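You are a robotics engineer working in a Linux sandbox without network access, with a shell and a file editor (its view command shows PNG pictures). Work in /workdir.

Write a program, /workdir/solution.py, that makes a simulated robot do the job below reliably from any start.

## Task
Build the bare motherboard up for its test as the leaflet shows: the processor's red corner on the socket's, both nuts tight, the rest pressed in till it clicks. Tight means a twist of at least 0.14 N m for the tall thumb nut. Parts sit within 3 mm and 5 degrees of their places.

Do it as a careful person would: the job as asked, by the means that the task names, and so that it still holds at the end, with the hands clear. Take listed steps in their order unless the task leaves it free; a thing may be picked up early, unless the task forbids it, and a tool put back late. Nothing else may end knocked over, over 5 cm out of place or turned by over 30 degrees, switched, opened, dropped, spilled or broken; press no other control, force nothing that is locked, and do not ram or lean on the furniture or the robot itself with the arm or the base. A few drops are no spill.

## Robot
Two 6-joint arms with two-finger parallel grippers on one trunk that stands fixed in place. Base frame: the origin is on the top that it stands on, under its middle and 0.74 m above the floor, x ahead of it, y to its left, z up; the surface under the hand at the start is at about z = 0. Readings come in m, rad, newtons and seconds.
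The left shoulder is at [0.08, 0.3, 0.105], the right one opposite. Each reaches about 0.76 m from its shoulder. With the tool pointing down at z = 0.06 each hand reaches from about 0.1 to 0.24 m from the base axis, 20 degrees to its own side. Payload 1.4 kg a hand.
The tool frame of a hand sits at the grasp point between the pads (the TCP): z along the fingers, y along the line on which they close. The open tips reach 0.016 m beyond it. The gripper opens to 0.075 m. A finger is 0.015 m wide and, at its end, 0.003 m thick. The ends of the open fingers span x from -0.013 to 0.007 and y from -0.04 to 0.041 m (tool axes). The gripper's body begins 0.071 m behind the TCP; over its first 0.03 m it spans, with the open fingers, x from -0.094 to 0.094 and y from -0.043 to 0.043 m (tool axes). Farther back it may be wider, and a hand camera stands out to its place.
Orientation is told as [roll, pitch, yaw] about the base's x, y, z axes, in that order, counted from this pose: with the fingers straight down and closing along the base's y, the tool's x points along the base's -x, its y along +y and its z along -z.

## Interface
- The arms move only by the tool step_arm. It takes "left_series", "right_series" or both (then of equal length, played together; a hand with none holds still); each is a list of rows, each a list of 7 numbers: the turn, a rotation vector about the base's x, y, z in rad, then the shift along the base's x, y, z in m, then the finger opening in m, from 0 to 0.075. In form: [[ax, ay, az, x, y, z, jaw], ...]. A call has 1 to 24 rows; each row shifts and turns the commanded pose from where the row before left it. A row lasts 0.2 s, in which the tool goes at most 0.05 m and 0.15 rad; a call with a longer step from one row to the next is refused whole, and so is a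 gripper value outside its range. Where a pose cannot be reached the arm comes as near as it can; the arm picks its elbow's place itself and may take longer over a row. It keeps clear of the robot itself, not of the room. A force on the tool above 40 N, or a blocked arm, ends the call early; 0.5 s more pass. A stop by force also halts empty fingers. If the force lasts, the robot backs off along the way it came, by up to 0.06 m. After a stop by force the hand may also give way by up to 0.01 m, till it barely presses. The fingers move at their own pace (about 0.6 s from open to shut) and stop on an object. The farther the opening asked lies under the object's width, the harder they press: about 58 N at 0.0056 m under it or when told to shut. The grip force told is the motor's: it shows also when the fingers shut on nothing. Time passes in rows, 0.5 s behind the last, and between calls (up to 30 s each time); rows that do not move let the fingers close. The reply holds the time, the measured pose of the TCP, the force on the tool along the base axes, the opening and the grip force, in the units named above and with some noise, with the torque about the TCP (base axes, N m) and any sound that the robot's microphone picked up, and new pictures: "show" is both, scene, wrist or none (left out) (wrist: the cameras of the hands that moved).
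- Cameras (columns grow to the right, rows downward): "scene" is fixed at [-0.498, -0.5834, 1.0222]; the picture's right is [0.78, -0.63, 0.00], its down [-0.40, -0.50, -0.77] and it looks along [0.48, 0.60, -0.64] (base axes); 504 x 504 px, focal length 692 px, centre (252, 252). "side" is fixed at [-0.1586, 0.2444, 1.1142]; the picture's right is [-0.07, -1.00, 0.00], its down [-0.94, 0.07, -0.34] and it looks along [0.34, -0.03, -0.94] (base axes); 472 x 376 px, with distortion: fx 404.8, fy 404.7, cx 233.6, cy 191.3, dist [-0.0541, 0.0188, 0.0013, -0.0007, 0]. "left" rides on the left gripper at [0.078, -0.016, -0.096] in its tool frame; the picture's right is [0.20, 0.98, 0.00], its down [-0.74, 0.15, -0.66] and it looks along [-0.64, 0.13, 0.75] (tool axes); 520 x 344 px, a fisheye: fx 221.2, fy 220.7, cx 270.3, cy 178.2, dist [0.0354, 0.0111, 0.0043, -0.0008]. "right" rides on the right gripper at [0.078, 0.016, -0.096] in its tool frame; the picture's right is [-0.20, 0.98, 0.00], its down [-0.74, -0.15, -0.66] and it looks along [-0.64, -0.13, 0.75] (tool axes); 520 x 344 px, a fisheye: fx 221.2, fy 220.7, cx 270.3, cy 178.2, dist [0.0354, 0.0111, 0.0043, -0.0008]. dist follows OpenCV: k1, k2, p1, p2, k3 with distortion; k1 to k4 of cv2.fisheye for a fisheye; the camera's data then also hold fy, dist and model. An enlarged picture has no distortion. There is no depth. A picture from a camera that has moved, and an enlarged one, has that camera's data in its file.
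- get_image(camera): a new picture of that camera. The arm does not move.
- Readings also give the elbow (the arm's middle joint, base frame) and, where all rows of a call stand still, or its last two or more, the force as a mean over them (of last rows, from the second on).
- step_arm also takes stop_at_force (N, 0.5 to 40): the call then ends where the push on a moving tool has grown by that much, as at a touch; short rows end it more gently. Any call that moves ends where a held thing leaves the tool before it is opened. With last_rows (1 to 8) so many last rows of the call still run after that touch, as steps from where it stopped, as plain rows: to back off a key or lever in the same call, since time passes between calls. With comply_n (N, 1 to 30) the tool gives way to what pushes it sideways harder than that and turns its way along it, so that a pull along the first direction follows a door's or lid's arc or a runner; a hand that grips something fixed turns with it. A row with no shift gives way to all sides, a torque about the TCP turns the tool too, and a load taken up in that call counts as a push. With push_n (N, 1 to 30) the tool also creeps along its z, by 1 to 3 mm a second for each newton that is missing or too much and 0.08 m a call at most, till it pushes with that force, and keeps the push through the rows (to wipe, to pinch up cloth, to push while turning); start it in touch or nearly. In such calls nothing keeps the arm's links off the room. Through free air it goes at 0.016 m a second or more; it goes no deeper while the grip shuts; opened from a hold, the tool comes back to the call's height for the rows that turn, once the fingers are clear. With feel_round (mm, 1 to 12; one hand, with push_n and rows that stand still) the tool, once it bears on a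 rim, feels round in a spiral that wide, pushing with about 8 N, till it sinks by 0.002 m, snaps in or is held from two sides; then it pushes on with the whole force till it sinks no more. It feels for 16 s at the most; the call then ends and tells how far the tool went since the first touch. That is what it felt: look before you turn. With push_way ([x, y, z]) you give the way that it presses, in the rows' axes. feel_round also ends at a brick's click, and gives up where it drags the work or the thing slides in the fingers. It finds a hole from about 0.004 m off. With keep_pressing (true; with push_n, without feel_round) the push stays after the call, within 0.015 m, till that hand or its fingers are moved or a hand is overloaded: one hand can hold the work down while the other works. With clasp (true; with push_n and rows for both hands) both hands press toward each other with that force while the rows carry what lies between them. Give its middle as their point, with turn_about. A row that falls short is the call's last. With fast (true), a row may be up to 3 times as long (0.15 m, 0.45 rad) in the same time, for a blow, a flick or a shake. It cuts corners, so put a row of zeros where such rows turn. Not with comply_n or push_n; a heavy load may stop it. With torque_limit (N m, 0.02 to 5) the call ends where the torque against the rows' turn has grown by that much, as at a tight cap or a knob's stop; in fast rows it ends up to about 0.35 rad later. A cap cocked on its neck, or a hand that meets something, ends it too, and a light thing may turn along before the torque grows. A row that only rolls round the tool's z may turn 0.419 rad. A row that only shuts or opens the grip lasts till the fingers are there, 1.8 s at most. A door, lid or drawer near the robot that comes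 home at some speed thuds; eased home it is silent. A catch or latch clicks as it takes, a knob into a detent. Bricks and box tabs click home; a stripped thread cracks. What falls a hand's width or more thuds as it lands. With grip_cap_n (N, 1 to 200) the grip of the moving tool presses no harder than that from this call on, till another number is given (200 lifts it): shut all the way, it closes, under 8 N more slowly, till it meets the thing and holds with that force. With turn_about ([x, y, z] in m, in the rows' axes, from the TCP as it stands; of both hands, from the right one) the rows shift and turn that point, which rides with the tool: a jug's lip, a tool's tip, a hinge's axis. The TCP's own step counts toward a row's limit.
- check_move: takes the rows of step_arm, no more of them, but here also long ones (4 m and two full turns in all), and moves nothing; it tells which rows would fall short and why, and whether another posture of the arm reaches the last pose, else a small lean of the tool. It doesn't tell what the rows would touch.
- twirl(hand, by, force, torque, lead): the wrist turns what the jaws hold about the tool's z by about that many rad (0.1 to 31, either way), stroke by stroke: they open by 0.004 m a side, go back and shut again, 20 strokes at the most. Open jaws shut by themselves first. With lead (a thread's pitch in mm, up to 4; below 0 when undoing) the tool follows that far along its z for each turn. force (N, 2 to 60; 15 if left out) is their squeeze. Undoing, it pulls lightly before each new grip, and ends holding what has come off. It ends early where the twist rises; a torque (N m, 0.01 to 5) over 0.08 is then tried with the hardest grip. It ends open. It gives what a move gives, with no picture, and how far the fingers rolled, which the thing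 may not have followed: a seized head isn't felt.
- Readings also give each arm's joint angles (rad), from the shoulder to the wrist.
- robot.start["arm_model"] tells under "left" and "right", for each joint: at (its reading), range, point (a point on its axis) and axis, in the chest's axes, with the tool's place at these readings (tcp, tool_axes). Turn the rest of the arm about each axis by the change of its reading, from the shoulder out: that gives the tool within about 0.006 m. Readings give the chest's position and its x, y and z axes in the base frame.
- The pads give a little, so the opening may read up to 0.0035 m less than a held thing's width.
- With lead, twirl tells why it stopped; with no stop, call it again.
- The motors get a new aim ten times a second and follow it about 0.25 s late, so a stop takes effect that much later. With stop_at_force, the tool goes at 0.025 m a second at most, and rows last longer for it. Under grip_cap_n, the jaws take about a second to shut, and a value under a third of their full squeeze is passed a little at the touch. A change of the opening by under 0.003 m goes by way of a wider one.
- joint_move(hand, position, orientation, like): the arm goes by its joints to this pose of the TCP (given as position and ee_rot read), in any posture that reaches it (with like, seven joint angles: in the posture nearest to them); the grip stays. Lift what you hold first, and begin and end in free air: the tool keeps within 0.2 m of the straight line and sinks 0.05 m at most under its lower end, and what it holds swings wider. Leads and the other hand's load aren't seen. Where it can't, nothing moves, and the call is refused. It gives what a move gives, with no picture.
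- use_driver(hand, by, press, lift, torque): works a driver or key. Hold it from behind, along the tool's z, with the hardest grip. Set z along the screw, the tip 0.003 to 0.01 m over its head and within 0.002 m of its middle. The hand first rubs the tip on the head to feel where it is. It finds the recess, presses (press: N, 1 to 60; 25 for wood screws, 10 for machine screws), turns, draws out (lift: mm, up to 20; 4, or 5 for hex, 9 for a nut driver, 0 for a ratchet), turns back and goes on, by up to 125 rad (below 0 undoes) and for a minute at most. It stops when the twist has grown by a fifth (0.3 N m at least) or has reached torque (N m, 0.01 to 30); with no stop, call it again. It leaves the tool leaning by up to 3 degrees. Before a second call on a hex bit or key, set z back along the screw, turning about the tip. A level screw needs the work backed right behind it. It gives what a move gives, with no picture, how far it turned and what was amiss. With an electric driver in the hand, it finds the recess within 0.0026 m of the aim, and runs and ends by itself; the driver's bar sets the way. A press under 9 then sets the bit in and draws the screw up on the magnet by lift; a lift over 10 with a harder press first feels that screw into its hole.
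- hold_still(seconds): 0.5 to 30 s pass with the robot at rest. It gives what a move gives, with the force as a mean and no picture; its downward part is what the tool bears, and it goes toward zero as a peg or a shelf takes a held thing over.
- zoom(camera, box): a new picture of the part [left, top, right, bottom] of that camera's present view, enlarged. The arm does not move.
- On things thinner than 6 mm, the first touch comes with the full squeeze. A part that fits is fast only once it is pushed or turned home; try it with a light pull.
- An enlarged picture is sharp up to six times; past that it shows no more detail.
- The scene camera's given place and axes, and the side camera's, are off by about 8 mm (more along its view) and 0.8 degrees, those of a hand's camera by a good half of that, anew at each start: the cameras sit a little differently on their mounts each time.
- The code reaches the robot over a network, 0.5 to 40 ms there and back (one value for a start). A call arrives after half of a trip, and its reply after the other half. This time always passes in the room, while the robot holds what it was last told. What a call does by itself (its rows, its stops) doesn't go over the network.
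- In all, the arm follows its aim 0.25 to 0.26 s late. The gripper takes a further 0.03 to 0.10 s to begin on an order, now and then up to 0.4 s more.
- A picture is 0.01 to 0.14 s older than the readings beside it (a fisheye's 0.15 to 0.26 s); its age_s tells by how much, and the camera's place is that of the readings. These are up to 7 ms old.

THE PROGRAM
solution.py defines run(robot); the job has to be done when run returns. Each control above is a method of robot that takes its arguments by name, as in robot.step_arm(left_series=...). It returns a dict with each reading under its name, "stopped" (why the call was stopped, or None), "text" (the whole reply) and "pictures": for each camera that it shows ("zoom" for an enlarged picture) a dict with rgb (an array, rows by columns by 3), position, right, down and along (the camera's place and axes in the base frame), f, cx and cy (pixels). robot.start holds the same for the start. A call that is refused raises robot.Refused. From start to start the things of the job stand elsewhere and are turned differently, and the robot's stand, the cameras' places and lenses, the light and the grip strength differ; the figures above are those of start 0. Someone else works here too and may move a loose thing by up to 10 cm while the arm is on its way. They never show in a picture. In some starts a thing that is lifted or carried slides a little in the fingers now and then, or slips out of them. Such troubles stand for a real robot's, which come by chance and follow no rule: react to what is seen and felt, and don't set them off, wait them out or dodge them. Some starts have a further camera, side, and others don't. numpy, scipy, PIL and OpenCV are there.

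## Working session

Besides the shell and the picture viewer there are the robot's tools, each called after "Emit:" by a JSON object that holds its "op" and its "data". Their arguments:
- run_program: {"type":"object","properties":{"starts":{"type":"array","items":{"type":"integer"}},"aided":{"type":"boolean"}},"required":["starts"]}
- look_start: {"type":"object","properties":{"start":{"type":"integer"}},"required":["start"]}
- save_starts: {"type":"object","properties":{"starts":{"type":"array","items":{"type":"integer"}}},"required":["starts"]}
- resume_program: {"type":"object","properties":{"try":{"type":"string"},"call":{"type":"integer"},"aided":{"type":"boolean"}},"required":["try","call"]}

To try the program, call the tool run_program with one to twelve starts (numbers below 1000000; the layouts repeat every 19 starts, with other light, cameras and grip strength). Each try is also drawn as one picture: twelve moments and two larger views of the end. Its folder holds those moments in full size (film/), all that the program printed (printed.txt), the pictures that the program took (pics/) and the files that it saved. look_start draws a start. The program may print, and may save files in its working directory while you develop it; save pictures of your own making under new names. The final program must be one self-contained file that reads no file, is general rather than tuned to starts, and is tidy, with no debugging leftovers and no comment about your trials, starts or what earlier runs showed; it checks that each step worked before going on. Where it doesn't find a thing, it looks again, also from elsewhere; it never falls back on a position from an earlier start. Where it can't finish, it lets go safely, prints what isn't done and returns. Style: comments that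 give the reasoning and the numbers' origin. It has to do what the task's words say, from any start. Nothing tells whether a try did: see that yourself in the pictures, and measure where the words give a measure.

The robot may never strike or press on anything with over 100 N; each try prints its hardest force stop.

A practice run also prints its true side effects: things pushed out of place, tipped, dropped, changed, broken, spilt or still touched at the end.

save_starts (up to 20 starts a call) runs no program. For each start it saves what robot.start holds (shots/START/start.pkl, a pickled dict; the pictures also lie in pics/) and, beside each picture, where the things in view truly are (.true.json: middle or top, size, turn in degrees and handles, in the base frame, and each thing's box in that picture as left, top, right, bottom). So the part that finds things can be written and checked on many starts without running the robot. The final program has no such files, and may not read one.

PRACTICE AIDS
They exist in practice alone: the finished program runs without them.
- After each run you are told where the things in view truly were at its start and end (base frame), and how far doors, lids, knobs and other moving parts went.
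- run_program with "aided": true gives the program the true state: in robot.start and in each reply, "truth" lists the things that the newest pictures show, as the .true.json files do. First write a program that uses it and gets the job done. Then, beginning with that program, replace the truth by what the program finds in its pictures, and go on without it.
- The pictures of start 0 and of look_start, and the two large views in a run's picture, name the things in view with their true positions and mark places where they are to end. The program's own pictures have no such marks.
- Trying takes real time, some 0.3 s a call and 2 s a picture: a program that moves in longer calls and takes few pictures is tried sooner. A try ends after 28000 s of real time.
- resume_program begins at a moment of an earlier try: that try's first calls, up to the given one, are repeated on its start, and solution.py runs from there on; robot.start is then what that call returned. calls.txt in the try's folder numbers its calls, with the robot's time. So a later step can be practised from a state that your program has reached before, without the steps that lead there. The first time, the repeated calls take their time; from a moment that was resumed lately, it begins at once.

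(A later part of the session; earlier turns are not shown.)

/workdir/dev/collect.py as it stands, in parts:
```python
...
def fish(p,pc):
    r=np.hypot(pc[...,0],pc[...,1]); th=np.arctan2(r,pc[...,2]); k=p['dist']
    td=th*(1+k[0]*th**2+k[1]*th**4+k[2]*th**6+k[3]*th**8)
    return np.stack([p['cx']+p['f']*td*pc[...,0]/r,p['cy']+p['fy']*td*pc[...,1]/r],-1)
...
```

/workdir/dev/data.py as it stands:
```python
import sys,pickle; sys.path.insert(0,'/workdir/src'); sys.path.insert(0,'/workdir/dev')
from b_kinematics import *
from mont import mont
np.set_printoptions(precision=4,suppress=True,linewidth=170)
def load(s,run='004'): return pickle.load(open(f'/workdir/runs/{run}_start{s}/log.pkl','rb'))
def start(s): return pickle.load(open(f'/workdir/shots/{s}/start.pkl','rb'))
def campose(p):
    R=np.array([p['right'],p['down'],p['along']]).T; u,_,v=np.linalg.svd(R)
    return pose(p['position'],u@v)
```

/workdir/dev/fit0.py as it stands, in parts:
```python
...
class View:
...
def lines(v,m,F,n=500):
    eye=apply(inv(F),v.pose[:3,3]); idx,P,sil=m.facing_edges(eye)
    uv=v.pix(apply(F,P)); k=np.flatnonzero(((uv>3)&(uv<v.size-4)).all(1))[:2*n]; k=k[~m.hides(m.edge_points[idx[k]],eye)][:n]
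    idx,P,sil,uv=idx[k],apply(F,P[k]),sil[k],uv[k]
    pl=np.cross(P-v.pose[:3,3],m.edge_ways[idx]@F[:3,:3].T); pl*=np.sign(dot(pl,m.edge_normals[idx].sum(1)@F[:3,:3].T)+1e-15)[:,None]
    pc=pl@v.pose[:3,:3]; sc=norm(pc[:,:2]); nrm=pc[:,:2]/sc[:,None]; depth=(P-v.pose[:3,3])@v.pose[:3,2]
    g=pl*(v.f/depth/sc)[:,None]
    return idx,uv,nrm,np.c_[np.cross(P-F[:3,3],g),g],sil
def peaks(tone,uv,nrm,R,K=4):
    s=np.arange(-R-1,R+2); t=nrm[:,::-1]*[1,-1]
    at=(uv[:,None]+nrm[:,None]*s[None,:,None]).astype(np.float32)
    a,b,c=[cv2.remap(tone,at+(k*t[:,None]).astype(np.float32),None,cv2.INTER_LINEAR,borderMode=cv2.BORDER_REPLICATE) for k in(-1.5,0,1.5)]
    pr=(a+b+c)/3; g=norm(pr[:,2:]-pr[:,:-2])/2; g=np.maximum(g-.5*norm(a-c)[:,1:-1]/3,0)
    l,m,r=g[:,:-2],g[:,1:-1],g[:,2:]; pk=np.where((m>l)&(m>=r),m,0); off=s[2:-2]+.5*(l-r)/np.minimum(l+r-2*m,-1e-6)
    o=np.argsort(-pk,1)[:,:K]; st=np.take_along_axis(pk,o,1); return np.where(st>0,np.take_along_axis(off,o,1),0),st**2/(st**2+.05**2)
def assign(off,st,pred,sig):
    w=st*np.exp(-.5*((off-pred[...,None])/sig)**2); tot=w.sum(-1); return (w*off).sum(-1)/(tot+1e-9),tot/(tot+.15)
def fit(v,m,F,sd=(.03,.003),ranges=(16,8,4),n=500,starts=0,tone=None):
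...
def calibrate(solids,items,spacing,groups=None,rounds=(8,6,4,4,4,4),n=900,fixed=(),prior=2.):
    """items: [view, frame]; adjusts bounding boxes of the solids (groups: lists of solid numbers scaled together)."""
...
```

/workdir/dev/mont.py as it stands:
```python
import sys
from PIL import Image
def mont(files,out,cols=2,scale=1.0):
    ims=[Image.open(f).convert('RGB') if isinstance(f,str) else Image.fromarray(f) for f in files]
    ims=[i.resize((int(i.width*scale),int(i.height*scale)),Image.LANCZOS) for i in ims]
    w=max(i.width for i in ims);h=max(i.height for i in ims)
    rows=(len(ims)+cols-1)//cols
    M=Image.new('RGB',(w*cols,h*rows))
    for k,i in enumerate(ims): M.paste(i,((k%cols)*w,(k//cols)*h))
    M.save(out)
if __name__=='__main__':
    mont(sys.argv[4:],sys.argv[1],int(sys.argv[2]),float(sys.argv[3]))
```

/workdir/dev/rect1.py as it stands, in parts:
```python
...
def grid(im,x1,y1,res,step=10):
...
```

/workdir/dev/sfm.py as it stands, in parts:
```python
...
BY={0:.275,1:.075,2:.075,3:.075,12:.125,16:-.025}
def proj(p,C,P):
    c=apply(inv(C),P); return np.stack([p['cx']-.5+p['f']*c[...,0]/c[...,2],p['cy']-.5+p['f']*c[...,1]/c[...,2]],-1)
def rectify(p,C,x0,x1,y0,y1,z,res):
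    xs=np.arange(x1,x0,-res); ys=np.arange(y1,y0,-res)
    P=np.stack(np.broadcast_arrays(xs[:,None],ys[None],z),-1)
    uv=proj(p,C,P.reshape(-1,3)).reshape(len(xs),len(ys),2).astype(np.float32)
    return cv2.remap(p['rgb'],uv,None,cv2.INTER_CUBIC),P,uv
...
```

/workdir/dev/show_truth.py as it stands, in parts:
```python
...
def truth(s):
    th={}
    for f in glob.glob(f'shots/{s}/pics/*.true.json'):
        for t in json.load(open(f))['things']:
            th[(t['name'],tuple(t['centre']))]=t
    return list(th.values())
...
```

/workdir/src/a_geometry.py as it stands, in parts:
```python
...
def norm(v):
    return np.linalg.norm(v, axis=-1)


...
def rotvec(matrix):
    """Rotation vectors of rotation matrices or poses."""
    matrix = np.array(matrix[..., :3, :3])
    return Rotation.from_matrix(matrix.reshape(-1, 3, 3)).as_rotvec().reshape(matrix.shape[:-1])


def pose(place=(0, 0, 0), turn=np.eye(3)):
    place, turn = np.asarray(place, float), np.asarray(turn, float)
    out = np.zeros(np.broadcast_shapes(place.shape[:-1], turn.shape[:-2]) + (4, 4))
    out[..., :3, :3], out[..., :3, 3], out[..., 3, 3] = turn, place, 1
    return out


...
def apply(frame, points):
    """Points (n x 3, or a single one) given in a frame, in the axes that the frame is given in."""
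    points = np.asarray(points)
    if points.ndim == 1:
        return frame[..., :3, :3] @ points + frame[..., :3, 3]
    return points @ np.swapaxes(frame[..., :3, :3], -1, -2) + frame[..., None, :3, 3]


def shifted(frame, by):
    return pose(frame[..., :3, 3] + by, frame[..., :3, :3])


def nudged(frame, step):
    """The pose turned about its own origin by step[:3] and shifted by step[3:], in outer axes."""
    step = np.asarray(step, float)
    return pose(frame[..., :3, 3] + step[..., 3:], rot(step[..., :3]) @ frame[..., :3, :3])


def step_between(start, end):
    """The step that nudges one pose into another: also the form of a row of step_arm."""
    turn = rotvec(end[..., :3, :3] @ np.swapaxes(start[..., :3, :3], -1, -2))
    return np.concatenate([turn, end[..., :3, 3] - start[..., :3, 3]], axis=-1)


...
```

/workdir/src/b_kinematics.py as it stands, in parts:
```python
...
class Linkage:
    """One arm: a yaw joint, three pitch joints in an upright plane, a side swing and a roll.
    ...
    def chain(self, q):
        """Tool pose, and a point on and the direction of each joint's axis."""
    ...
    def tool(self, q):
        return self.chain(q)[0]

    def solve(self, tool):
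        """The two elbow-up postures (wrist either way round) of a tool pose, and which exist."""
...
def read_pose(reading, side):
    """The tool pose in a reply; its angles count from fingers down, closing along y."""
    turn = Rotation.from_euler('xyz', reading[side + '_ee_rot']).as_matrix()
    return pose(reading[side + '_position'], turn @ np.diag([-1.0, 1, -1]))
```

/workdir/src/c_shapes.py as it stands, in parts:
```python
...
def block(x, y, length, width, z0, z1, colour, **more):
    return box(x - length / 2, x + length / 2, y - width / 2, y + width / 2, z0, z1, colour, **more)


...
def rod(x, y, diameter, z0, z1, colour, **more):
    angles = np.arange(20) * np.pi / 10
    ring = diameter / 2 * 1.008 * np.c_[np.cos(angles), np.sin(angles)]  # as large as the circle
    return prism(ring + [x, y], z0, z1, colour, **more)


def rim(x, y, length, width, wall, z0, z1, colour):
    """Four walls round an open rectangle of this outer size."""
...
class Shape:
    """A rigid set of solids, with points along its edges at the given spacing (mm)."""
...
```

```bash
cd /workdir/dev && export OMP_NUM_THREADS=1 && cat > kinfit2.py <<'E'
from data import *
from sfm import BY
from scipy.optimize import minimize
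D=pickle.load(open('kin.pkl','rb'))
def moments(L,q):
    T,P,A=L.chain(q)
    m=[(1.2,(P[:,1]+P[:,2])/2,1),(1.0,(P[:,2]+P[:,3])/2,2),(.47,(P[:,3]+P[:,4])/2,3),(.4,P[:,4]+T[:,:3,2]*.02,4),(.6,apply(T,np.array([-.035,0,-.09])),5)]
    tau=np.zeros_like(q)
    for mass,c,j in m: tau[:,:j+1]+=dot(np.cross(c[:,None]-P,-9.81*mass*Z),A)[:,:j+1]
    return tau
for d in D:
    B=np.array([.33,BY[d['s']],.022]); M=shifted(d['C'],B); x=np.zeros(18)
    def res(x):
        C=d['L'].tool(d['q']+x[:6])@nudged(d['E'],x[6:12]); Mx=nudged(pose(B),x[12:])@d['C']
        r=step_between(C,Mx); r[:,3:]+=np.cross(r[:,:3],B-C[:,:3,3]); return r
    for it in range(4):
        r=res(x); J=-np.stack([(res(x+1e-6*e)-r)/1e-6 for e in np.eye(18)],-1); W=1/np.r_[[.004]*3,[.001]*3]
        A=(J*W[:,None]).reshape(-1,18); P=np.diag(1/np.r_[[.05]*6,[.008]*3,[.004]*3,[.001]*6]**2)
        y=r+J@x; x=np.linalg.solve(A.T@A+P,A.T@(y*W).ravel())
    d['J']=J; d['y']=y.ravel(); d['tau']=moments(d['L'],d['q'])
def nll(h,terms,verbose=False):
    h=dict(zip(terms,np.exp(h))); tot=0; loo=[]
    for d in D:
        J=d['J']; n=len(J); A=J.reshape(-1,18)
        K=(A*np.r_[[.03]*6,[.005]*3,[.004]*3,[h.get('brot',1e-4)]*3,[h.get('bpos',1e-4)]*3]**2)@A.T+np.diag(np.tile(np.r_[[h['nr']]*3,[h['nt']]*3]**2,n))
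        for j in range(6):
            q=d['q'][:,j]; k=np.zeros((n,n)); t=d['tau'][:,j]; dq=np.tanh(d['dq'][:,j]/.01)
            k+=h.get(f'gp{j}',0)**2*np.exp(-.5*((q[:,None]-q)/h.get('len',1))**2)
            k+=h.get(f'sin{j}',0)**2*np.cos((q[:,None]-q)*h.get('freq',1))
            k+=h.get(f'comp{j}',0)**2*np.outer(t,t)+h.get(f'dir{j}',0)**2*np.outer(dq,dq)+h.get(f'play{j}',0)**2*np.outer(np.tanh(t/h.get('t0',.05)),np.tanh(t/h.get('t0',.05)))
            K+=np.outer(A[:,j],A[:,j])*np.kron(k,np.ones((6,6)))
        Lc=np.linalg.cholesky(K); a=np.linalg.solve(Lc,d['y']); tot+=.5*a@a+np.log(np.diag(Lc)).sum()
        if verbose:
            Ki=np.linalg.inv(K); al=Ki@d['y']; e=np.array([np.linalg.solve(Ki[6*i:6*i+6,6*i:6*i+6],al[6*i:6*i+6]) for i in range(n)]); print('   ',d['s'],'loo',(e.std(0)/np.r_[[DEG]*3,[MM]*3]).round(2))
    return tot
def go(name,**t):
    t=dict(nr=.002,nt=.0005,**t); terms=list(t); r=minimize(nll,np.log(list(t.values())),args=(terms,),method='L-BFGS-B',bounds=[(-11,3)]*len(t),options=dict(maxiter=30))
    print(name,round(r.fun,1),{k:round(float(v),5) for k,v in zip(terms,np.exp(r.x))}); return r.x,terms
six=lambda n,v,js=range(6):{f'{n}{j}':v for j in js}
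go('base')
go('comp',**six('comp',.005,range(1,5)),**six('dir',.001))
go('gp',len=.5,**six('gp',.01))
x,t=go('all',len=.5,brot=.002,bpos=.001,t0=.1,**six('gp',.01),**six('comp',.005,range(1,5)),**six('dir',.001),**six('play',.002,range(1,5))); nll(x,t,True)
for f in (1,2,3,5): go('sin',freq=f,**six('sin',.01),**six('comp',.005,range(1,5)),dir0=.002)
E
time python3 kinfit2.py
```

```text
base -3698.6 {'nr': 0.00626, 'nt': 0.00151}
comp -3736.9 {'nr': 0.00649, 'nt': 0.00119, 'comp1': 0.00196, 'comp2': 0.00414, 'comp3': 0.00728, 'comp4': 0.01812, 'dir0': 0.00155, 'dir1': 0.00011, 'dir2': 0.00035, 'dir3': 0.00048, 'dir4': 0.00018, 'dir5': 0.00023}
gp -3738.7 {'nr': 0.00658, 'nt': 0.00116, 'len': 0.66484, 'gp0': 0.00401, 'gp1': 0.0059, 'gp2': 0.00597, 'gp3': 0.0093, 'gp4': 0.00422, 'gp5': 0.0001}
all -3950.4 {'nr': 0.00488, 'nt': 0.00075, 'len': 20.08554, 'brot': 0.00798, 'bpos': 0.00547, 't0': 0.08146, 'gp0': 0.0009, 'gp1': 0.00195, 'gp2': 0.00127, 'gp3': 0.00634, 'gp4': 0.00284, 'gp5': 0.00012, 'comp1': 0.00064, 'comp2': 0.00106, 'comp3': 0.01092, 'comp4': 0.01158, 'dir0': 0.00181, 'dir1': 0.0001, 'dir2': 6e-05, 'dir3': 9e-05, 'dir4': 9e-05, 'dir5': 0.00014, 'play1': 0.00188, 'play2': 0.00191, 'play3': 0.00376, 'play4': 0.00062}
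    0 loo [0.15 0.17 0.08 0.45 0.48 0.3 ]
    1 loo [0.12 0.21 0.07 0.37 0.34 0.32]
    2 loo [0.42 0.36 0.12 1.25 0.34 1.19]
    16 loo [0.21 0.25 0.12 0.44 0.32 0.34]
    3 loo [0.22 0.57 0.18 1.15 2.06 1.26]
    12 loo [0.32 0.71 0.19 0.62 0.56 0.59]
sin -3768.8 {'nr': 0.00681, 'nt': 0.00094, 'freq': 1.98268, 'sin0': 0.00398, 'sin1': 0.00608, 'sin2': 0.0036, 'sin3': 0.009, 'sin4': 0.00365, 'sin5': 0.00019, 'comp1': 0.00039, 'comp2': 0.00649, 'comp3': 0.01273, 'comp4': 0.00464, 'dir0': 0.00182}
sin -3768.8 {'nr': 0.00681, 'nt': 0.00094, 'freq': 1.99246, 'sin0': 0.004, 'sin1': 0.00593, 'sin2': 0.00364, 'sin3': 0.00891, 'sin4': 0.00362, 'sin5': 0.00011, 'comp1': 0.00035, 'comp2': 0.00635, 'comp3': 0.01244, 'comp4': 0.00478, 'dir0': 0.00181}
sin -3768.8 {'nr': 0.00676, 'nt': 0.00094, 'freq': 1.99368, 'sin0': 0.00384, 'sin1': 0.00589, 'sin2': 0.00397, 'sin3': 0.00898, 'sin4': 0.00372, 'sin5': 0.00012, 'comp1': 0.00036, 'comp2': 0.00654, 'comp3': 0.01285, 'comp4': 0.00376, 'dir0': 0.00182}
sin -3768.7 {'nr': 0.00678, 'nt': 0.00094, 'freq': 2.13516, 'sin0': 0.00366, 'sin1': 0.00552, 'sin2': 0.00324, 'sin3': 0.00754, 'sin4': 0.00336, 'sin5': 7e-05, 'comp1': 0.00045, 'comp2': 0.00632, 'comp3': 0.01207, 'comp4': 0.00274, 'dir0': 0.0018}
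real	0m21.025s
user	0m20.112s
sys	0m0.892s
```

```bash
cd /workdir/dev && export OMP_NUM_THREADS=1 && python3 - <<'E'
s=open('kinfit2.py').read()
s=s[:s.index("go('base')")].replace(".round(2))\n",".round(2)); d['e']=e\n")
exec(s)
kw=dict(len=.5,brot=.008,bpos=.005,t0=.1,**six('gp',.002),**six('comp',.005,range(1,5)),**six('dir',.001),**six('play',.002,range(1,5)))
x,t=go('all',**kw); nll(x,t,True)
for d in D:
    a=norm(d['e'][:,:3])/DEG; print(d['s'],a.round(1)); b=norm(d['e'][:,3:])/MM; print('  ',b.round(1))
    k=(a<1.2)&(b<4)
    for n in('q','dq','tau','J'): d[n]=d[n][k]
    d['y']=d['y'].reshape(-1,6)[k].ravel()
x,t=go('all',**kw); nll(x,t,True)
E
```

```text
all -3950.4 {'nr': 0.00489, 'nt': 0.00074, 'len': 20.08554, 'brot': 0.00808, 'bpos': 0.00531, 't0': 0.08233, 'gp0': 0.00044, 'gp1': 0.00083, 'gp2': 0.00039, 'gp3': 0.00262, 'gp4': 0.00146, 'gp5': 0.00013, 'comp1': 0.00059, 'comp2': 0.00133, 'comp3': 0.01082, 'comp4': 0.01122, 'dir0': 0.00188, 'dir1': 0.0001, 'dir2': 5e-05, 'dir3': 8e-05, 'dir4': 0.0001, 'dir5': 0.00014, 'play1': 0.00188, 'play2': 0.00189, 'play3': 0.00357, 'play4': 0.00076}
    0 loo [0.15 0.17 0.08 0.45 0.48 0.3 ]
    1 loo [0.12 0.21 0.07 0.37 0.34 0.32]
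    2 loo [0.42 0.36 0.12 1.25 0.34 1.2 ]
    16 loo [0.21 0.25 0.12 0.44 0.32 0.34]
    3 loo [0.23 0.57 0.18 1.15 2.06 1.25]
    12 loo [0.32 0.71 0.19 0.62 0.56 0.59]
0 [0.2 0.3 0.1 0.1 0.1 0.3 0.1 0.1 0.2 0.5 0.4 0.2 0.3 0.1 0.2 0.2 0.3 0.2 0.1 0.3]
   [1.2 0.1 0.4 0.3 0.8 0.7 0.4 0.4 0.3 1.  0.5 1.2 0.7 0.7 0.8 0.3 0.9 0.8 0.9 0.4]
1 [0.1 0.2 0.2 0.1 0.4 0.2 0.6 0.2 0.1 0.2 0.4 0.4 0.2 0.1 0.1 0.2 0.1 0.1 0.2 0.2]
   [0.5 0.8 0.9 0.5 0.6 0.5 0.4 0.4 0.1 0.5 0.4 0.4 0.6 0.6 0.1 0.5 0.5 1.1 0.4 1.1]
2 [0.2 0.3 0.3 0.2 0.2 0.  0.3 0.2 0.2 0.  0.2 0.1 0.7 0.5 2.  0.4 0.3 0.5 0.3 0.5]
   [1.  0.9 1.1 0.6 1.1 0.3 1.7 0.6 0.5 0.4 0.8 0.7 1.1 0.9 6.8 1.4 0.5 0.7 1.3 0.5]
16 [0.2 0.4 0.3 0.5 0.1 0.6 0.3 0.5 0.2 0.2 0.5 0.2 0.3 0.4 0.3 0.2 0.2 0.2 0.4 0.2]
   [1.1 0.5 0.4 0.5 0.8 0.1 0.8 0.2 0.9 0.7 0.8 0.2 0.8 0.4 0.2 0.2 1.  0.5 1.1 0.3]
3 [0.1 1.  0.2 0.2 0.2 0.6 0.8 0.3 0.4 0.5 1.5 0.3 0.2 0.4 0.3 0.3 1.  0.5 0.2 0.2 1.5]
   [1.2 3.8 0.7 1.6 0.7 3.  3.5 0.7 1.5 1.9 0.8 1.4 2.  0.7 0.3 1.8 3.8 2.  0.9 1.1 8.5]
12 [0.1 0.3 0.1 1.  1.6 1.  0.9 2.  0.8 0.3 0.4 1.4 0.4 0.4 0.4 0.5 0.2 0.2 0.2 0.3 0.4]
   [0.6 0.8 0.9 1.3 1.7 0.9 0.7 1.2 1.5 0.8 1.1 1.3 0.3 1.4 0.7 0.9 0.6 0.6 0.8 0.9 1. ]
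all -4003.1 {'nr': 0.00328, 'nt': 0.00045, 'len': 2.06846, 'brot': 0.00769, 'bpos': 0.00535, 't0': 0.11565, 'gp0': 0.00456, 'gp1': 0.001, 'gp2': 0.00449, 'gp3': 0.00126, 'gp4': 0.00102, 'gp5': 6e-05, 'comp1': 0.00081, 'comp2': 0.00247, 'comp3': 0.00622, 'comp4': 0.00207, 'dir0': 0.00188, 'dir1': 9e-05, 'dir2': 2e-05, 'dir3': 2e-05, 'dir4': 0.00014, 'dir5': 7e-05, 'play1': 0.00182, 'play2': 0.00185, 'play3': 0.00239, 'play4': 0.00192}
    0 loo [0.15 0.17 0.08 0.39 0.44 0.26]
    1 loo [0.11 0.22 0.07 0.34 0.31 0.32]
    2 loo [0.07 0.27 0.1  0.36 0.29 0.27]
    16 loo [0.19 0.25 0.11 0.42 0.29 0.36]
    3 loo [0.2  0.33 0.17 1.03 0.75 1.31]
    12 loo [0.2  0.45 0.18 0.38 0.53 0.55]
```

```bash
cd /workdir/dev && export OMP_NUM_THREADS=1 && cat > intr.py <<'E'
from fit0 import *
solids,CP=pickle.load(open('board1.pkl','rb')); m=Shape(solids[2:],1.0)
for s in (0,1,2,16,3,12):
    lg=load(s); H=np.zeros((5,5)); b=np.zeros(5); sds=[]; rr=[]; mv=[]
    for i,e in enumerate(lg):
        if (s,i) not in CP: continue
        v=View(e['zoom'],CP[s,i]); F,q=fit(v,m,np.eye(4),ranges=(6,4,3,3),n=1500); mv.append(norm(rotvec(F))/DEG)
        idx,uv,nrm,J,sil=lines(v,m,F,1500); off,st=peaks(v.tone,uv,nrm,4); tg,w=assign(off,st,np.zeros(len(off)),1.)
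        xy=(uv-v.c)/v.f; A=v.f*np.c_[nrm*xy,nrm,dot(nrm,xy)*dot(xy,xy)]
        Hp=np.linalg.inv((J.T*w)@J); C=(A.T*w)@J; H+=(A.T*w)@A-C@Hp@C.T; b+=(A.T*w)@tg-C@Hp@((J.T*w)@tg); sds.append(np.sqrt(np.diag(Hp))); rr.append(np.sqrt((w*tg**2).sum()/w.sum()))
    print(s,np.linalg.solve(H,b),np.sqrt(np.diag(np.linalg.inv(H)))*.4,'rms',np.mean(rr).round(2),'rot sd',(np.median(sds,0)[:3]*.4/DEG),'moved',np.median(mv).round(2))
    p=start(s)['pictures']['left']; print('    ',p['f'],p['fy'],p['cx'],p['cy'],p['dist'],p['rgb'].shape)
E
python3 intr.py
```

```text
0 [ 0.0001 -0.0012 -0.0002  0.0052 -0.0009] [0.0002 0.0002 0.0001 0.0004 0.0001] rms 0.48 rot sd [0.0182 0.0217 0.0069] moved 0.13
     221.2 220.7 270.3 178.2 [ 0.0354  0.0111  0.0043 -0.0008] (344, 520, 3)
1 [ 0.0002  0.0015  0.0017 -0.0002 -0.0008] [0.0002 0.0002 0.0001 0.0004 0.0001] rms 0.57 rot sd [0.0171 0.0212 0.0061] moved 0.11
     221.2 220.7 270.3 178.2 [ 0.0354  0.0111  0.0043 -0.0008] (344, 520, 3)
2 [ 0.0011 -0.0008  0.0012  0.0045 -0.0004] [0.0002 0.0002 0.0001 0.0004 0.0001] rms 0.6 rot sd [0.0203 0.0207 0.0077] moved 0.14
     221.2 220.7 270.3 178.2 [ 0.0354  0.0111  0.0043 -0.0008] (344, 520, 3)
16 [-0.0021 -0.0017  0.0004  0.0017 -0.0017] [0.0002 0.0002 0.0001 0.0004 0.0001] rms 0.57 rot sd [0.0187 0.0204 0.0075] moved 0.15
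     221.2 220.7 270.3 178.2 [ 0.0354  0.0111  0.0043 -0.0008] (344, 520, 3)
3 [ 0.0003  0.0024  0.0002 -0.0005  0.0006] [0.0003 0.0003 0.0001 0.0005 0.0002] rms 0.56 rot sd [0.0211 0.0214 0.0072] moved 0.15
     221.2 220.7 270.3 178.2 [ 0.0354  0.0111  0.0043 -0.0008] (344, 520, 3)
12 [-0.0063 -0.0075 -0.0006 -0.0018 -0.0017] [0.0003 0.0003 0.0002 0.0006 0.0002] rms 0.63 rot sd [0.019  0.0217 0.0071] moved 0.16
     221.2 220.7 270.3 178.2 [ 0.0354  0.0111  0.0043 -0.0008] (344, 520, 3)
```

```bash
cd /workdir
cat > src/d_station.py <<'E'
from c_shapes import *


# ---------------------------------------------------------------------------------------------
# The test station, measured from close pictures. Its frame is the program's world frame: the
# origin is on the table under the board's middle, x points to the ports, z up.
# ---------------------------------------------------------------------------------------------

MAT_TOP, PCB_TOP = 12.0, 26.0


def board_solids():
    def on_pcb(x, y, length, width, height, colour, **more):
        return block(x, y, length, width, PCB_TOP, PCB_TOP + height, colour, **more)

    solids = block(0, 0, 202, 240, MAT_TOP, PCB_TOP - 6, 'black', fillet=2.5)
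    solids += block(0, 0, 191.6, 229.6, PCB_TOP - 1, PCB_TOP, 'blue', fillet=0.4)
    solids += rim(6, -40, 44.3, 44.3, 3, PCB_TOP, PCB_TOP + 6.1, 'white')
    solids += on_pcb(6, -40, 38.3, 38.3, 3.9, 'white')
    solids += block(6, -40, 34, 34, PCB_TOP + 3.9, PCB_TOP + 4, 'gold')
    solids += rim(55, -40, 18.5, 60.5, 2, PCB_TOP, PCB_TOP + 4.3, 'black')
    solids += rim(-68, 86, 36.5, 36.5, 2, PCB_TOP, PCB_TOP + 4.3, 'black')
    solids += on_pcb(-52, -40, 6, 138.5, 8, 'black') + on_pcb(-75, -40, 6, 138.5, 8, 'black')
    solids += on_pcb(12, 62, 90, 7.9, 11, 'white') + on_pcb(46, 100, 27, 7.8, 10.9, 'black')
    solids += on_pcb(-18, 101, 9.8, 12.8, 8, 'red') + on_pcb(-22, 36, 9.2, 16.8, 8, 'blue')
    solids += on_pcb(-78, 50, 6.8, 14.8, 7.8, 'black') + on_pcb(-34, 84, 14.2, 14.2, 1.3, 'black')
    solids += on_pcb(10, -107.5, 52, 9, 11, 'white')
    solids += rod(28, 36, 20, PCB_TOP, PCB_TOP + 4, 'metal')
    for y, width, height, colour in ((14, 16, 15, 'metal'), (-14, 30, 12, 'blue'),
                                     (-46, 16, 16, 'metal'), (-68, 18, 16, 'metal'),
                                     (-92, 12, 15, 'white')):
        solids += on_pcb(87, y, 17, width, height, colour)
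    capacitors = ([(39, -8 - 9 * k) for k in range(8)] + [(20 + 12 * k, 80) for k in range(4)]
                  + [(50, 30), (60, 30), (52, -92), (62, -92)])
    for x, y in capacitors:
        solids += rod(x, y, 6, PCB_TOP, PCB_TOP + 6, 'metal')
    for x, y in itertools.product((-88, 88), (-106, 106)):
        solids += rod(x, y, 6, PCB_TOP, PCB_TOP + 1.5, 'metal')
    for y in (4, -84):
        solids += rod(6, y, 4, PCB_TOP, PCB_TOP + 27, 'metal')
    return solids
E
cat > src/g_calibration.py <<'E'
from d_station import *


# ---------------------------------------------------------------------------------------------
# Where a hand truly is
# ---------------------------------------------------------------------------------------------

class Calibration:
    """Turns an arm's read posture into the true poses of its tool and camera in the world.

    The unknowns are the arm's mount, the camera's mount and, for each joint, an offset, a slow
    wave, the sag under the arm's weight and the play. They are fitted to every camera pose that a
    picture of the board has given so far, and to the look at the hand's own fingers."""

    # Expected size of each unknown (rad, m, rad per N m): the task's figures for the mounts and
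    # offsets, the rest from comparing readings with pictures.
    SPREAD = np.r_[[0.05] * 3, [0.03] * 3, [0.005] * 3, [0.005] * 3, [0.03] * 6, [0.004] * 12,
                   [1e-4, 0.001, 0.003, 0.007, 0.007, 0.007], [0.002] * 6]
    # Rough masses (kg) of upper arm, forearm, the two wrist links and the hand.
    MASSES = (1.2, 1.0, 0.47, 0.4, 0.6)

    def __init__(self, linkage, eye):
        self.linkage, self.told_eye = linkage, eye
        self.told_base = np.eye(4)
        self.values = np.zeros(len(self.SPREAD))
        self.covariance = np.diag(self.SPREAD ** 2)
        self.sights, self.finger_sights = [], []

    def base(self, values=None):
        values = self.values if values is None else values
        foot = pose(self.linkage.foot)
        return self.told_base @ nudged(foot, values[..., :6]) @ inv(foot)

    def eye(self, values=None):
        return nudged(self.told_eye, (self.values if values is None else values)[..., 6:12])

    def joint_errors(self, q, came=0.0, values=None):
        """True less read angles. `came` is the way the yaw joint, which bears no weight, last went."""
        values = self.values if values is None else values
        tool, points, axes = self.linkage.chain(q)
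        centres = [(points[..., k, :] + points[..., k + 1, :]) / 2 for k in (1, 2, 3, 4)]
        centres.append(apply(tool, np.array([-0.035, 0, -0.09])))
        load = np.zeros_like(q)
        for k, (mass, centre) in enumerate(zip(self.MASSES, centres)):
            moment = np.cross(centre[..., None, :] - points, -9.81 * mass * Z)
            load[..., :k + 2] += dot(moment, axes)[..., :k + 2]
        play = np.tanh(load / 0.1)
        play[..., 0] = -came
        terms = np.stack([np.ones_like(q), np.sin(q), np.cos(q), load, play], -2)
        return (terms * values[..., 12:].reshape(values.shape[:-1] + (5, 6))).sum(-2)

    def tool(self, q, came=0.0, values=None):
        return self.base(values) @ self.linkage.tool(q + self.joint_errors(q, came, values))

    def camera(self, q, came=0.0, values=None):
        return self.tool(q, came, values) @ self.eye(values)

    def posture(self, tool):
        """The read posture that truly puts the tool at this pose, and its room."""
        true, room = self.linkage.posture(inv(self.base()) @ tool)
        q = true - self.joint_errors(true)
        return q, np.where(room > -1, np.minimum(room, self.linkage.room(q)), -1.0)

    def varied(self):
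        """The values, then the values with each one changed a little."""
        return self.values + 1e-6 * np.eye(len(self.values) + 1, len(self.values), -1)

    def camera_covariance(self, q, came):
        cameras = self.camera(q, came, self.varied())
        slopes = step_between(cameras[0], cameras[1:]) / 1e-6
        return slopes.T @ self.covariance @ slopes

    def learn(self):
        """Least squares over all sights; one that disagrees with the rest loses its weight."""
        for _ in range(3):
            varied = self.varied()[:, None]
            misses = []
            if self.sights:
                q, came, cameras, whiten = map(np.array, zip(*self.sights))
                miss = step_between(cameras, self.camera(q, came, varied))
                misses.append(np.einsum('nij,vnj->vni', whiten, miss))
            if self.finger_sights:
                eyes, whiten = map(np.array, zip(*self.finger_sights))
                misses.append(np.einsum('nij,vnj->vni', whiten, step_between(eyes, self.eye(varied))))
            misses = np.concatenate(misses, 1)
            slopes = (misses[1:] - misses[0]) / 1e-6
            change = np.zeros(len(self.values))
            weights = np.ones(misses.shape[1])
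            for _ in range(4):
                weighted = (slopes * weights[:, None]).reshape(len(change), -1)
                normal = weighted @ slopes.reshape(len(change), -1).T + np.diag(self.SPREAD ** -2.0)
                self.covariance = np.linalg.inv(normal)
                change = -self.covariance @ (weighted @ misses[0].ravel() + self.values / self.SPREAD ** 2)
                left = misses[0] + np.einsum('v,vni->ni', change, slopes)
                weights = 1 / (1 + dot(left, left) / 20)
            self.values = self.values + change
            if np.abs(change).max() < 0.002:
                break


def whitener(covariance):
    return np.linalg.inv(np.linalg.cholesky(covariance))


def spread(turn, shift):
    """A covariance of a pose from the spreads of its turn and of its shift."""
    return np.diag(np.r_[turn * np.ones(3), shift * np.ones(3)] ** 2)


def carried(covariance, lever=np.zeros(3), turn=np.eye(3)):
    """A pose's covariance as it is for a point at this lever from its origin, in turned axes."""
    change = np.eye(6)
    change[3:, :3] = np.cross(lever, np.eye(3))
    change = np.kron(np.eye(2), turn) @ change
    return change @ covariance @ change.T
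E
cat > dev/poses004.py <<'E'
from fit0 import *
from g_calibration import *
from sfm import BY
_,CP=pickle.load(open('board1.pkl','rb')); m=Shape(board_solids()[1:],1.0); out={}
w=np.array([0,0,.01]);l=np.array([.1,0,0]); c=np.zeros((6,6)); c[:3,:3]=np.outer(w,w); assert np.allclose(carried(c,l)[3:,2]/.01,np.cross(w,l))
for s in (0,1,2,16,3,12):
    lg=load(s); d=start(s); cal=None
    for i,e in enumerate(lg):
        if (s,i) not in CP: continue
        side=e['side']
        if cal is None:
            L=Linkage(d['arm_model'][side],np.array(d['chest position'])); E=inv(read_pose(d,side))@campose(d['pictures'][side]); cal=Calibration(L,E); cal.told_base=pose([-.33,-BY[s],0])
        v=View(e['zoom'],CP[s,i]); F,q=fit(v,m,np.eye(4),ranges=(8,6,4,3,3,3),n=1500); C=inv(F)@v.pose; out[s,i]=(C,1)
        cal.sights.append((L.posture(campose(e['zoom'])@inv(E))[0],np.tanh(e['dq'][0]/.01),C,whitener(carried(spread(.002,.0003),C[:3,3]))))
    cal.learn(); cal.learn()
    r=np.array([step_between(cal.camera(q,c),C) for q,c,C,_ in cal.sights]); print(s,'rms',np.median(np.abs(r),0)*1.48/np.r_[[DEG]*3,[MM]*3],'\n   base',cal.values[:6]*1e3,'play',cal.values[-6:]*1e3,'comp',cal.values[-12:-6]*1e3)
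    for i,e in enumerate(lg):
        if (s,i) not in out:
            out[s,i]=(cal.camera(L.posture(campose(e['zoom'])@inv(E))[0],np.tanh(e['dq'][0]/.01)),2) if e['side']==side else (cal.told_base@campose(e['zoom']),3)
pickle.dump(out,open('poses004.pkl','wb'))
E
cat > dev/rect2.py <<'E'
from data import *
from collect import fish
from rect1 import grid
out=pickle.load(open('poses004.pkl','rb'))
res=.0006; xs=np.arange(.30,-.24,-res); ys=np.arange(.56,-.40,-res); ims=[]
P=np.stack(np.broadcast_arrays(xs[:,None],ys[None],.012),-1).reshape(-1,3)
for s,idx in ((2,range(20)),(16,range(20))):
    lg=load(s)
    for i,e in enumerate(lg):
        if 'full' not in e or i%2: continue
        C=out[s,i][0]; pc=apply(inv(C),P); uv=(fish(e['full'],pc)-.5).reshape(len(xs),len(ys),2).astype(np.float32)
        im=cv2.remap(e['full']['rgb'],uv,None,cv2.INTER_LINEAR).astype(np.float16); bad=(im.sum(2)==0)|((uv[...,1]>150)&(abs(uv[...,0]-260)<160)); im[bad]=np.nan; ims.append(im)
M=np.concatenate([np.nanmedian(np.array([a[r:r+100] for a in ims],np.float32),0) for r in range(0,len(xs),100)])
cv2.imwrite('/tmp/a.png',grid((np.nan_to_num(M/255)**.7*255).astype(np.uint8),.30,.56,res,20)[...,::-1])
E
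cd dev; export OMP_NUM_THREADS=1; time python3 poses004.py; python3 rect2.py 2>&1 | grep -v -i warn | tail -3
```

```text
0 rms [0.1021 0.1198 0.0559 0.5872 0.4247 0.3134] 
   base [ 2.2291 -7.2228  6.4886 -5.5023 -0.0135 -4.4009] play [ 1.5737  0.0014 -0.0428  1.4358  1.1062 -0.4288] comp [ 0.      0.3268  2.9168  4.4393  2.9016 -0.5273]
1 rms [0.0507 0.1015 0.0401 0.4938 0.1318 0.4222] 
   base [ 2.3707 -9.8457 -3.1917  9.1892 -1.6665 -7.488 ] play [ 1.9674 -0.0056  0.019   0.7474  1.5353  0.282 ] comp [0.     0.4637 0.1047 4.3161 2.4779 0.3475]
2 rms [0.113  0.1721 0.0532 0.8539 0.5009 0.265 ] 
   base [ -1.9598 -20.4123  10.2722  -7.2016   2.808   -3.5735] play [ 1.9064  0.0492 -0.0057  1.2741  1.6525 -0.3377] comp [ 0.      0.5764  2.8861  2.4242  3.211  -0.4204]
16 rms [0.181  0.1497 0.107  0.8975 0.7761 0.5179] 
   base [ -6.3605 -13.059   -1.6184   2.0204   0.0082  -8.6618] play [ 2.1446 -0.0244  0.0085  0.9766  0.166  -0.0665] comp [ 0.      0.9055  1.0931  1.5523 -1.0797 -0.0873]
3 rms [0.1582 0.2623 0.0825 0.751  0.5374 0.5499] 
   base [  3.3651 -14.865   -4.0948   5.7181  -1.596   -9.1324] play [ 1.7129 -0.0077  0.0002  4.2037  1.4078  0.2504] comp [ 0.      0.853   1.1199 -4.9598  2.2902  0.318 ]
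12 rms [0.1941 0.1803 0.0822 0.7685 0.6205 0.506 ] 
   base [ 3.5074 -5.1394  0.2459 -8.9025 -1.0455 -8.1871] play [ 1.6532 -0.0215 -0.04    2.8667  1.4681  0.2869] comp [ 0.      0.6332 -0.0407  1.4741 -0.4971  0.3662]
real	0m7.622s
user	0m7.358s
sys	0m0.175s
```

View /tmp/a.png

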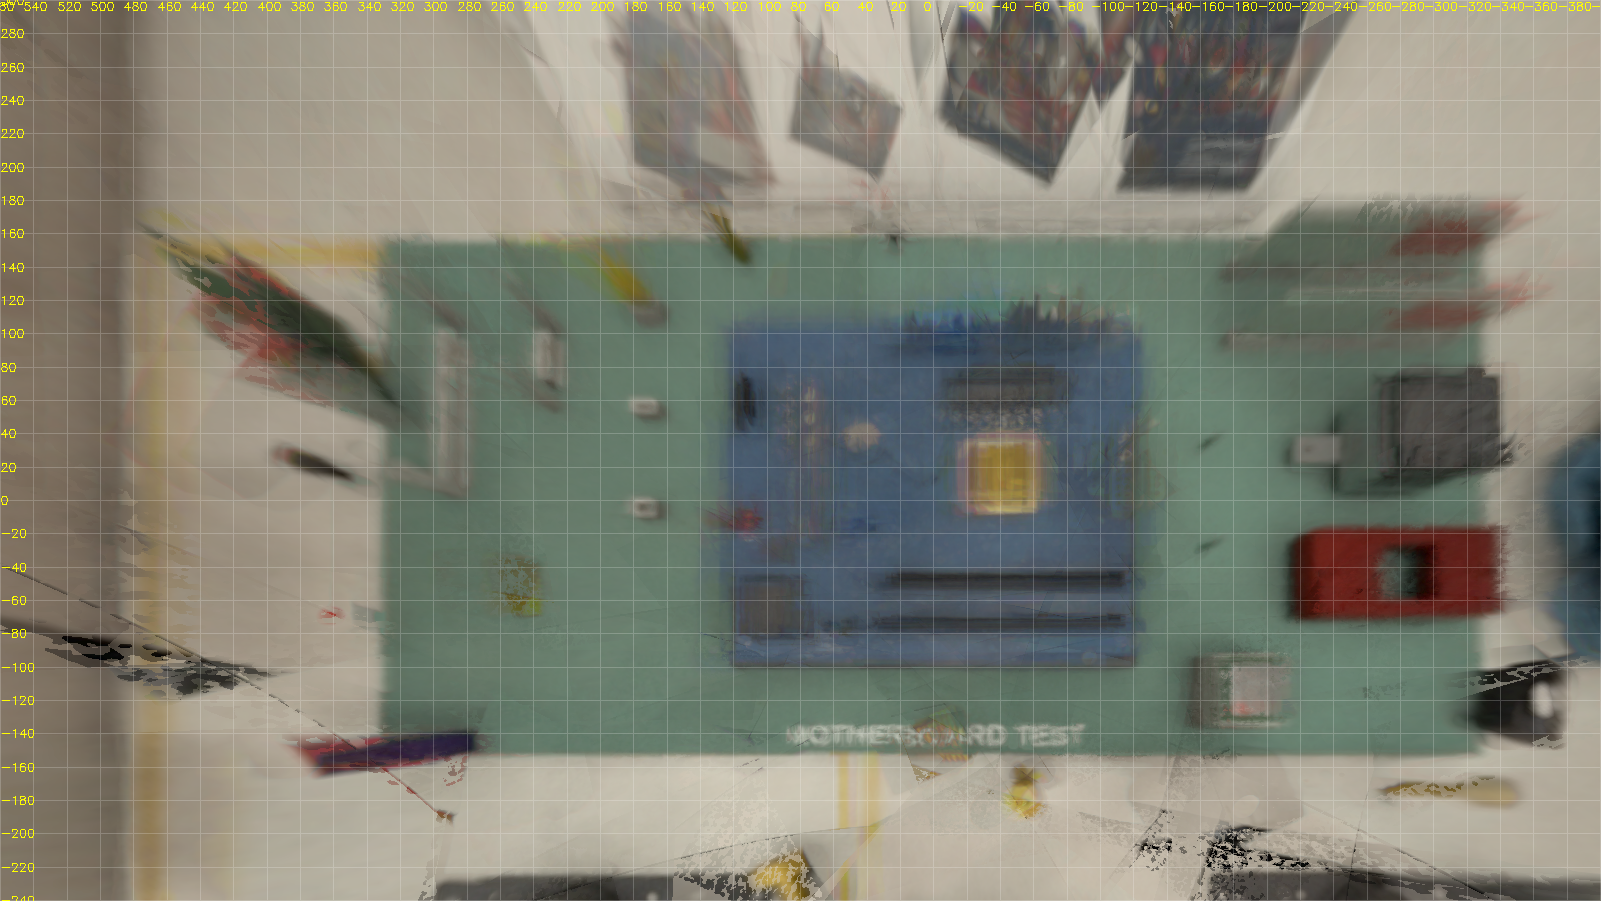

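```bash
cd /workdir/dev; export OMP_NUM_THREADS=1; cat > matz.py <<'E'
from sfm import *
out=pickle.load(open('poses004.pkl','rb')); V=[]
for s in (0,1,2):
    for i,e in enumerate(load(s)):
        if e['tag']=='board':
            uv=proj(e['zoom'],out[s,i][0],np.array([[-.15,.085,.01],[-.15,.03,.01],[-.13,.03,.01],[-.13,.085,.01]]))
            if (uv>5).all() and (uv<515).all(): V.append((e['zoom'],out[s,i][0]))
print(len(V))
for z in np.arange(.004,.016,.0005):
    I=np.array([rectify(p,C,-.15,-.13,.03,.085,z,.0003)[0][...,0].ravel() for p,C in V],float); print(round(z*1e3,1),np.median(np.corrcoef(I)).round(3),end='; ')
E
python3 matz.py
```

```text
4
4.0 0.531; 4.5 0.606; 5.0 0.689; 5.5 0.773; 6.0 0.85; 6.5 0.937; 7.0 0.961; 7.5 0.893; 8.0 0.821; 8.5 0.751; 9.0 0.667; 9.5 0.574; 10.0 0.48; 10.5 0.39; 11.0 0.328; 11.5 0.301; 12.0 0.278; 12.5 0.246; 13.0 0.192; 13.5 0.148; 14.0 0.122; 14.5 0.096; 15.0 0.072; 15.5 0.065; 
```

```bash
cd /workdir/dev; export OMP_NUM_THREADS=1; sed -i 's/MAT_TOP, PCB_TOP = 12.0, 26.0/MAT_TOP, PCB_TOP = 12.0, 31.0/' ../src/d_station.py; sed -i "s/v=View(e\['zoom'\],CP\[s,i\])/v=View(e['zoom'],shifted(CP[s,i],[0,0,.005]))/" poses004.py; python3 poses004.py >/dev/null; cat > rect3.py <<'E'
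from sfm import *
from rect1 import grid
from show_truth import truth
import os; os.chdir('/workdir')
out=pickle.load(open('dev/poses004.pkl','rb'))
def rv(s,name,k,yaw,z,hx,hy,res=.0002):
    lg=load(s); i=[i for i,e in enumerate(lg) if e['tag']==name][k]; t=[t for t in truth(s) if t['name']==name][0]
    F=pose([*t['centre'][:2],z],rot(Z*yaw*DEG)); im=rectify(lg[i]['zoom'],inv(F)@shifted(out[s,i][0],[.33,BY[s],0]),-hx,hx,-hy,hy,0,res)[0]
    return grid(((im/255)**.6*255).astype(np.uint8),hx,hy,res)
mont([rv(0,'graphics card',0,28,.015,.045,.08),rv(0,'graphics card',2,28,.015,.045,.08),rv(2,'graphics card',0,-120,.011,.045,.08),rv(2,'graphics card',1,-120,.011,.045,.08),rv(0,'network card',1,68,.0035,.045,.08),rv(0,'network card',2,68,.0035,.045,.08)],'/tmp/a.png',2)
E
python3 rect3.py
```

```text
(no output)
```

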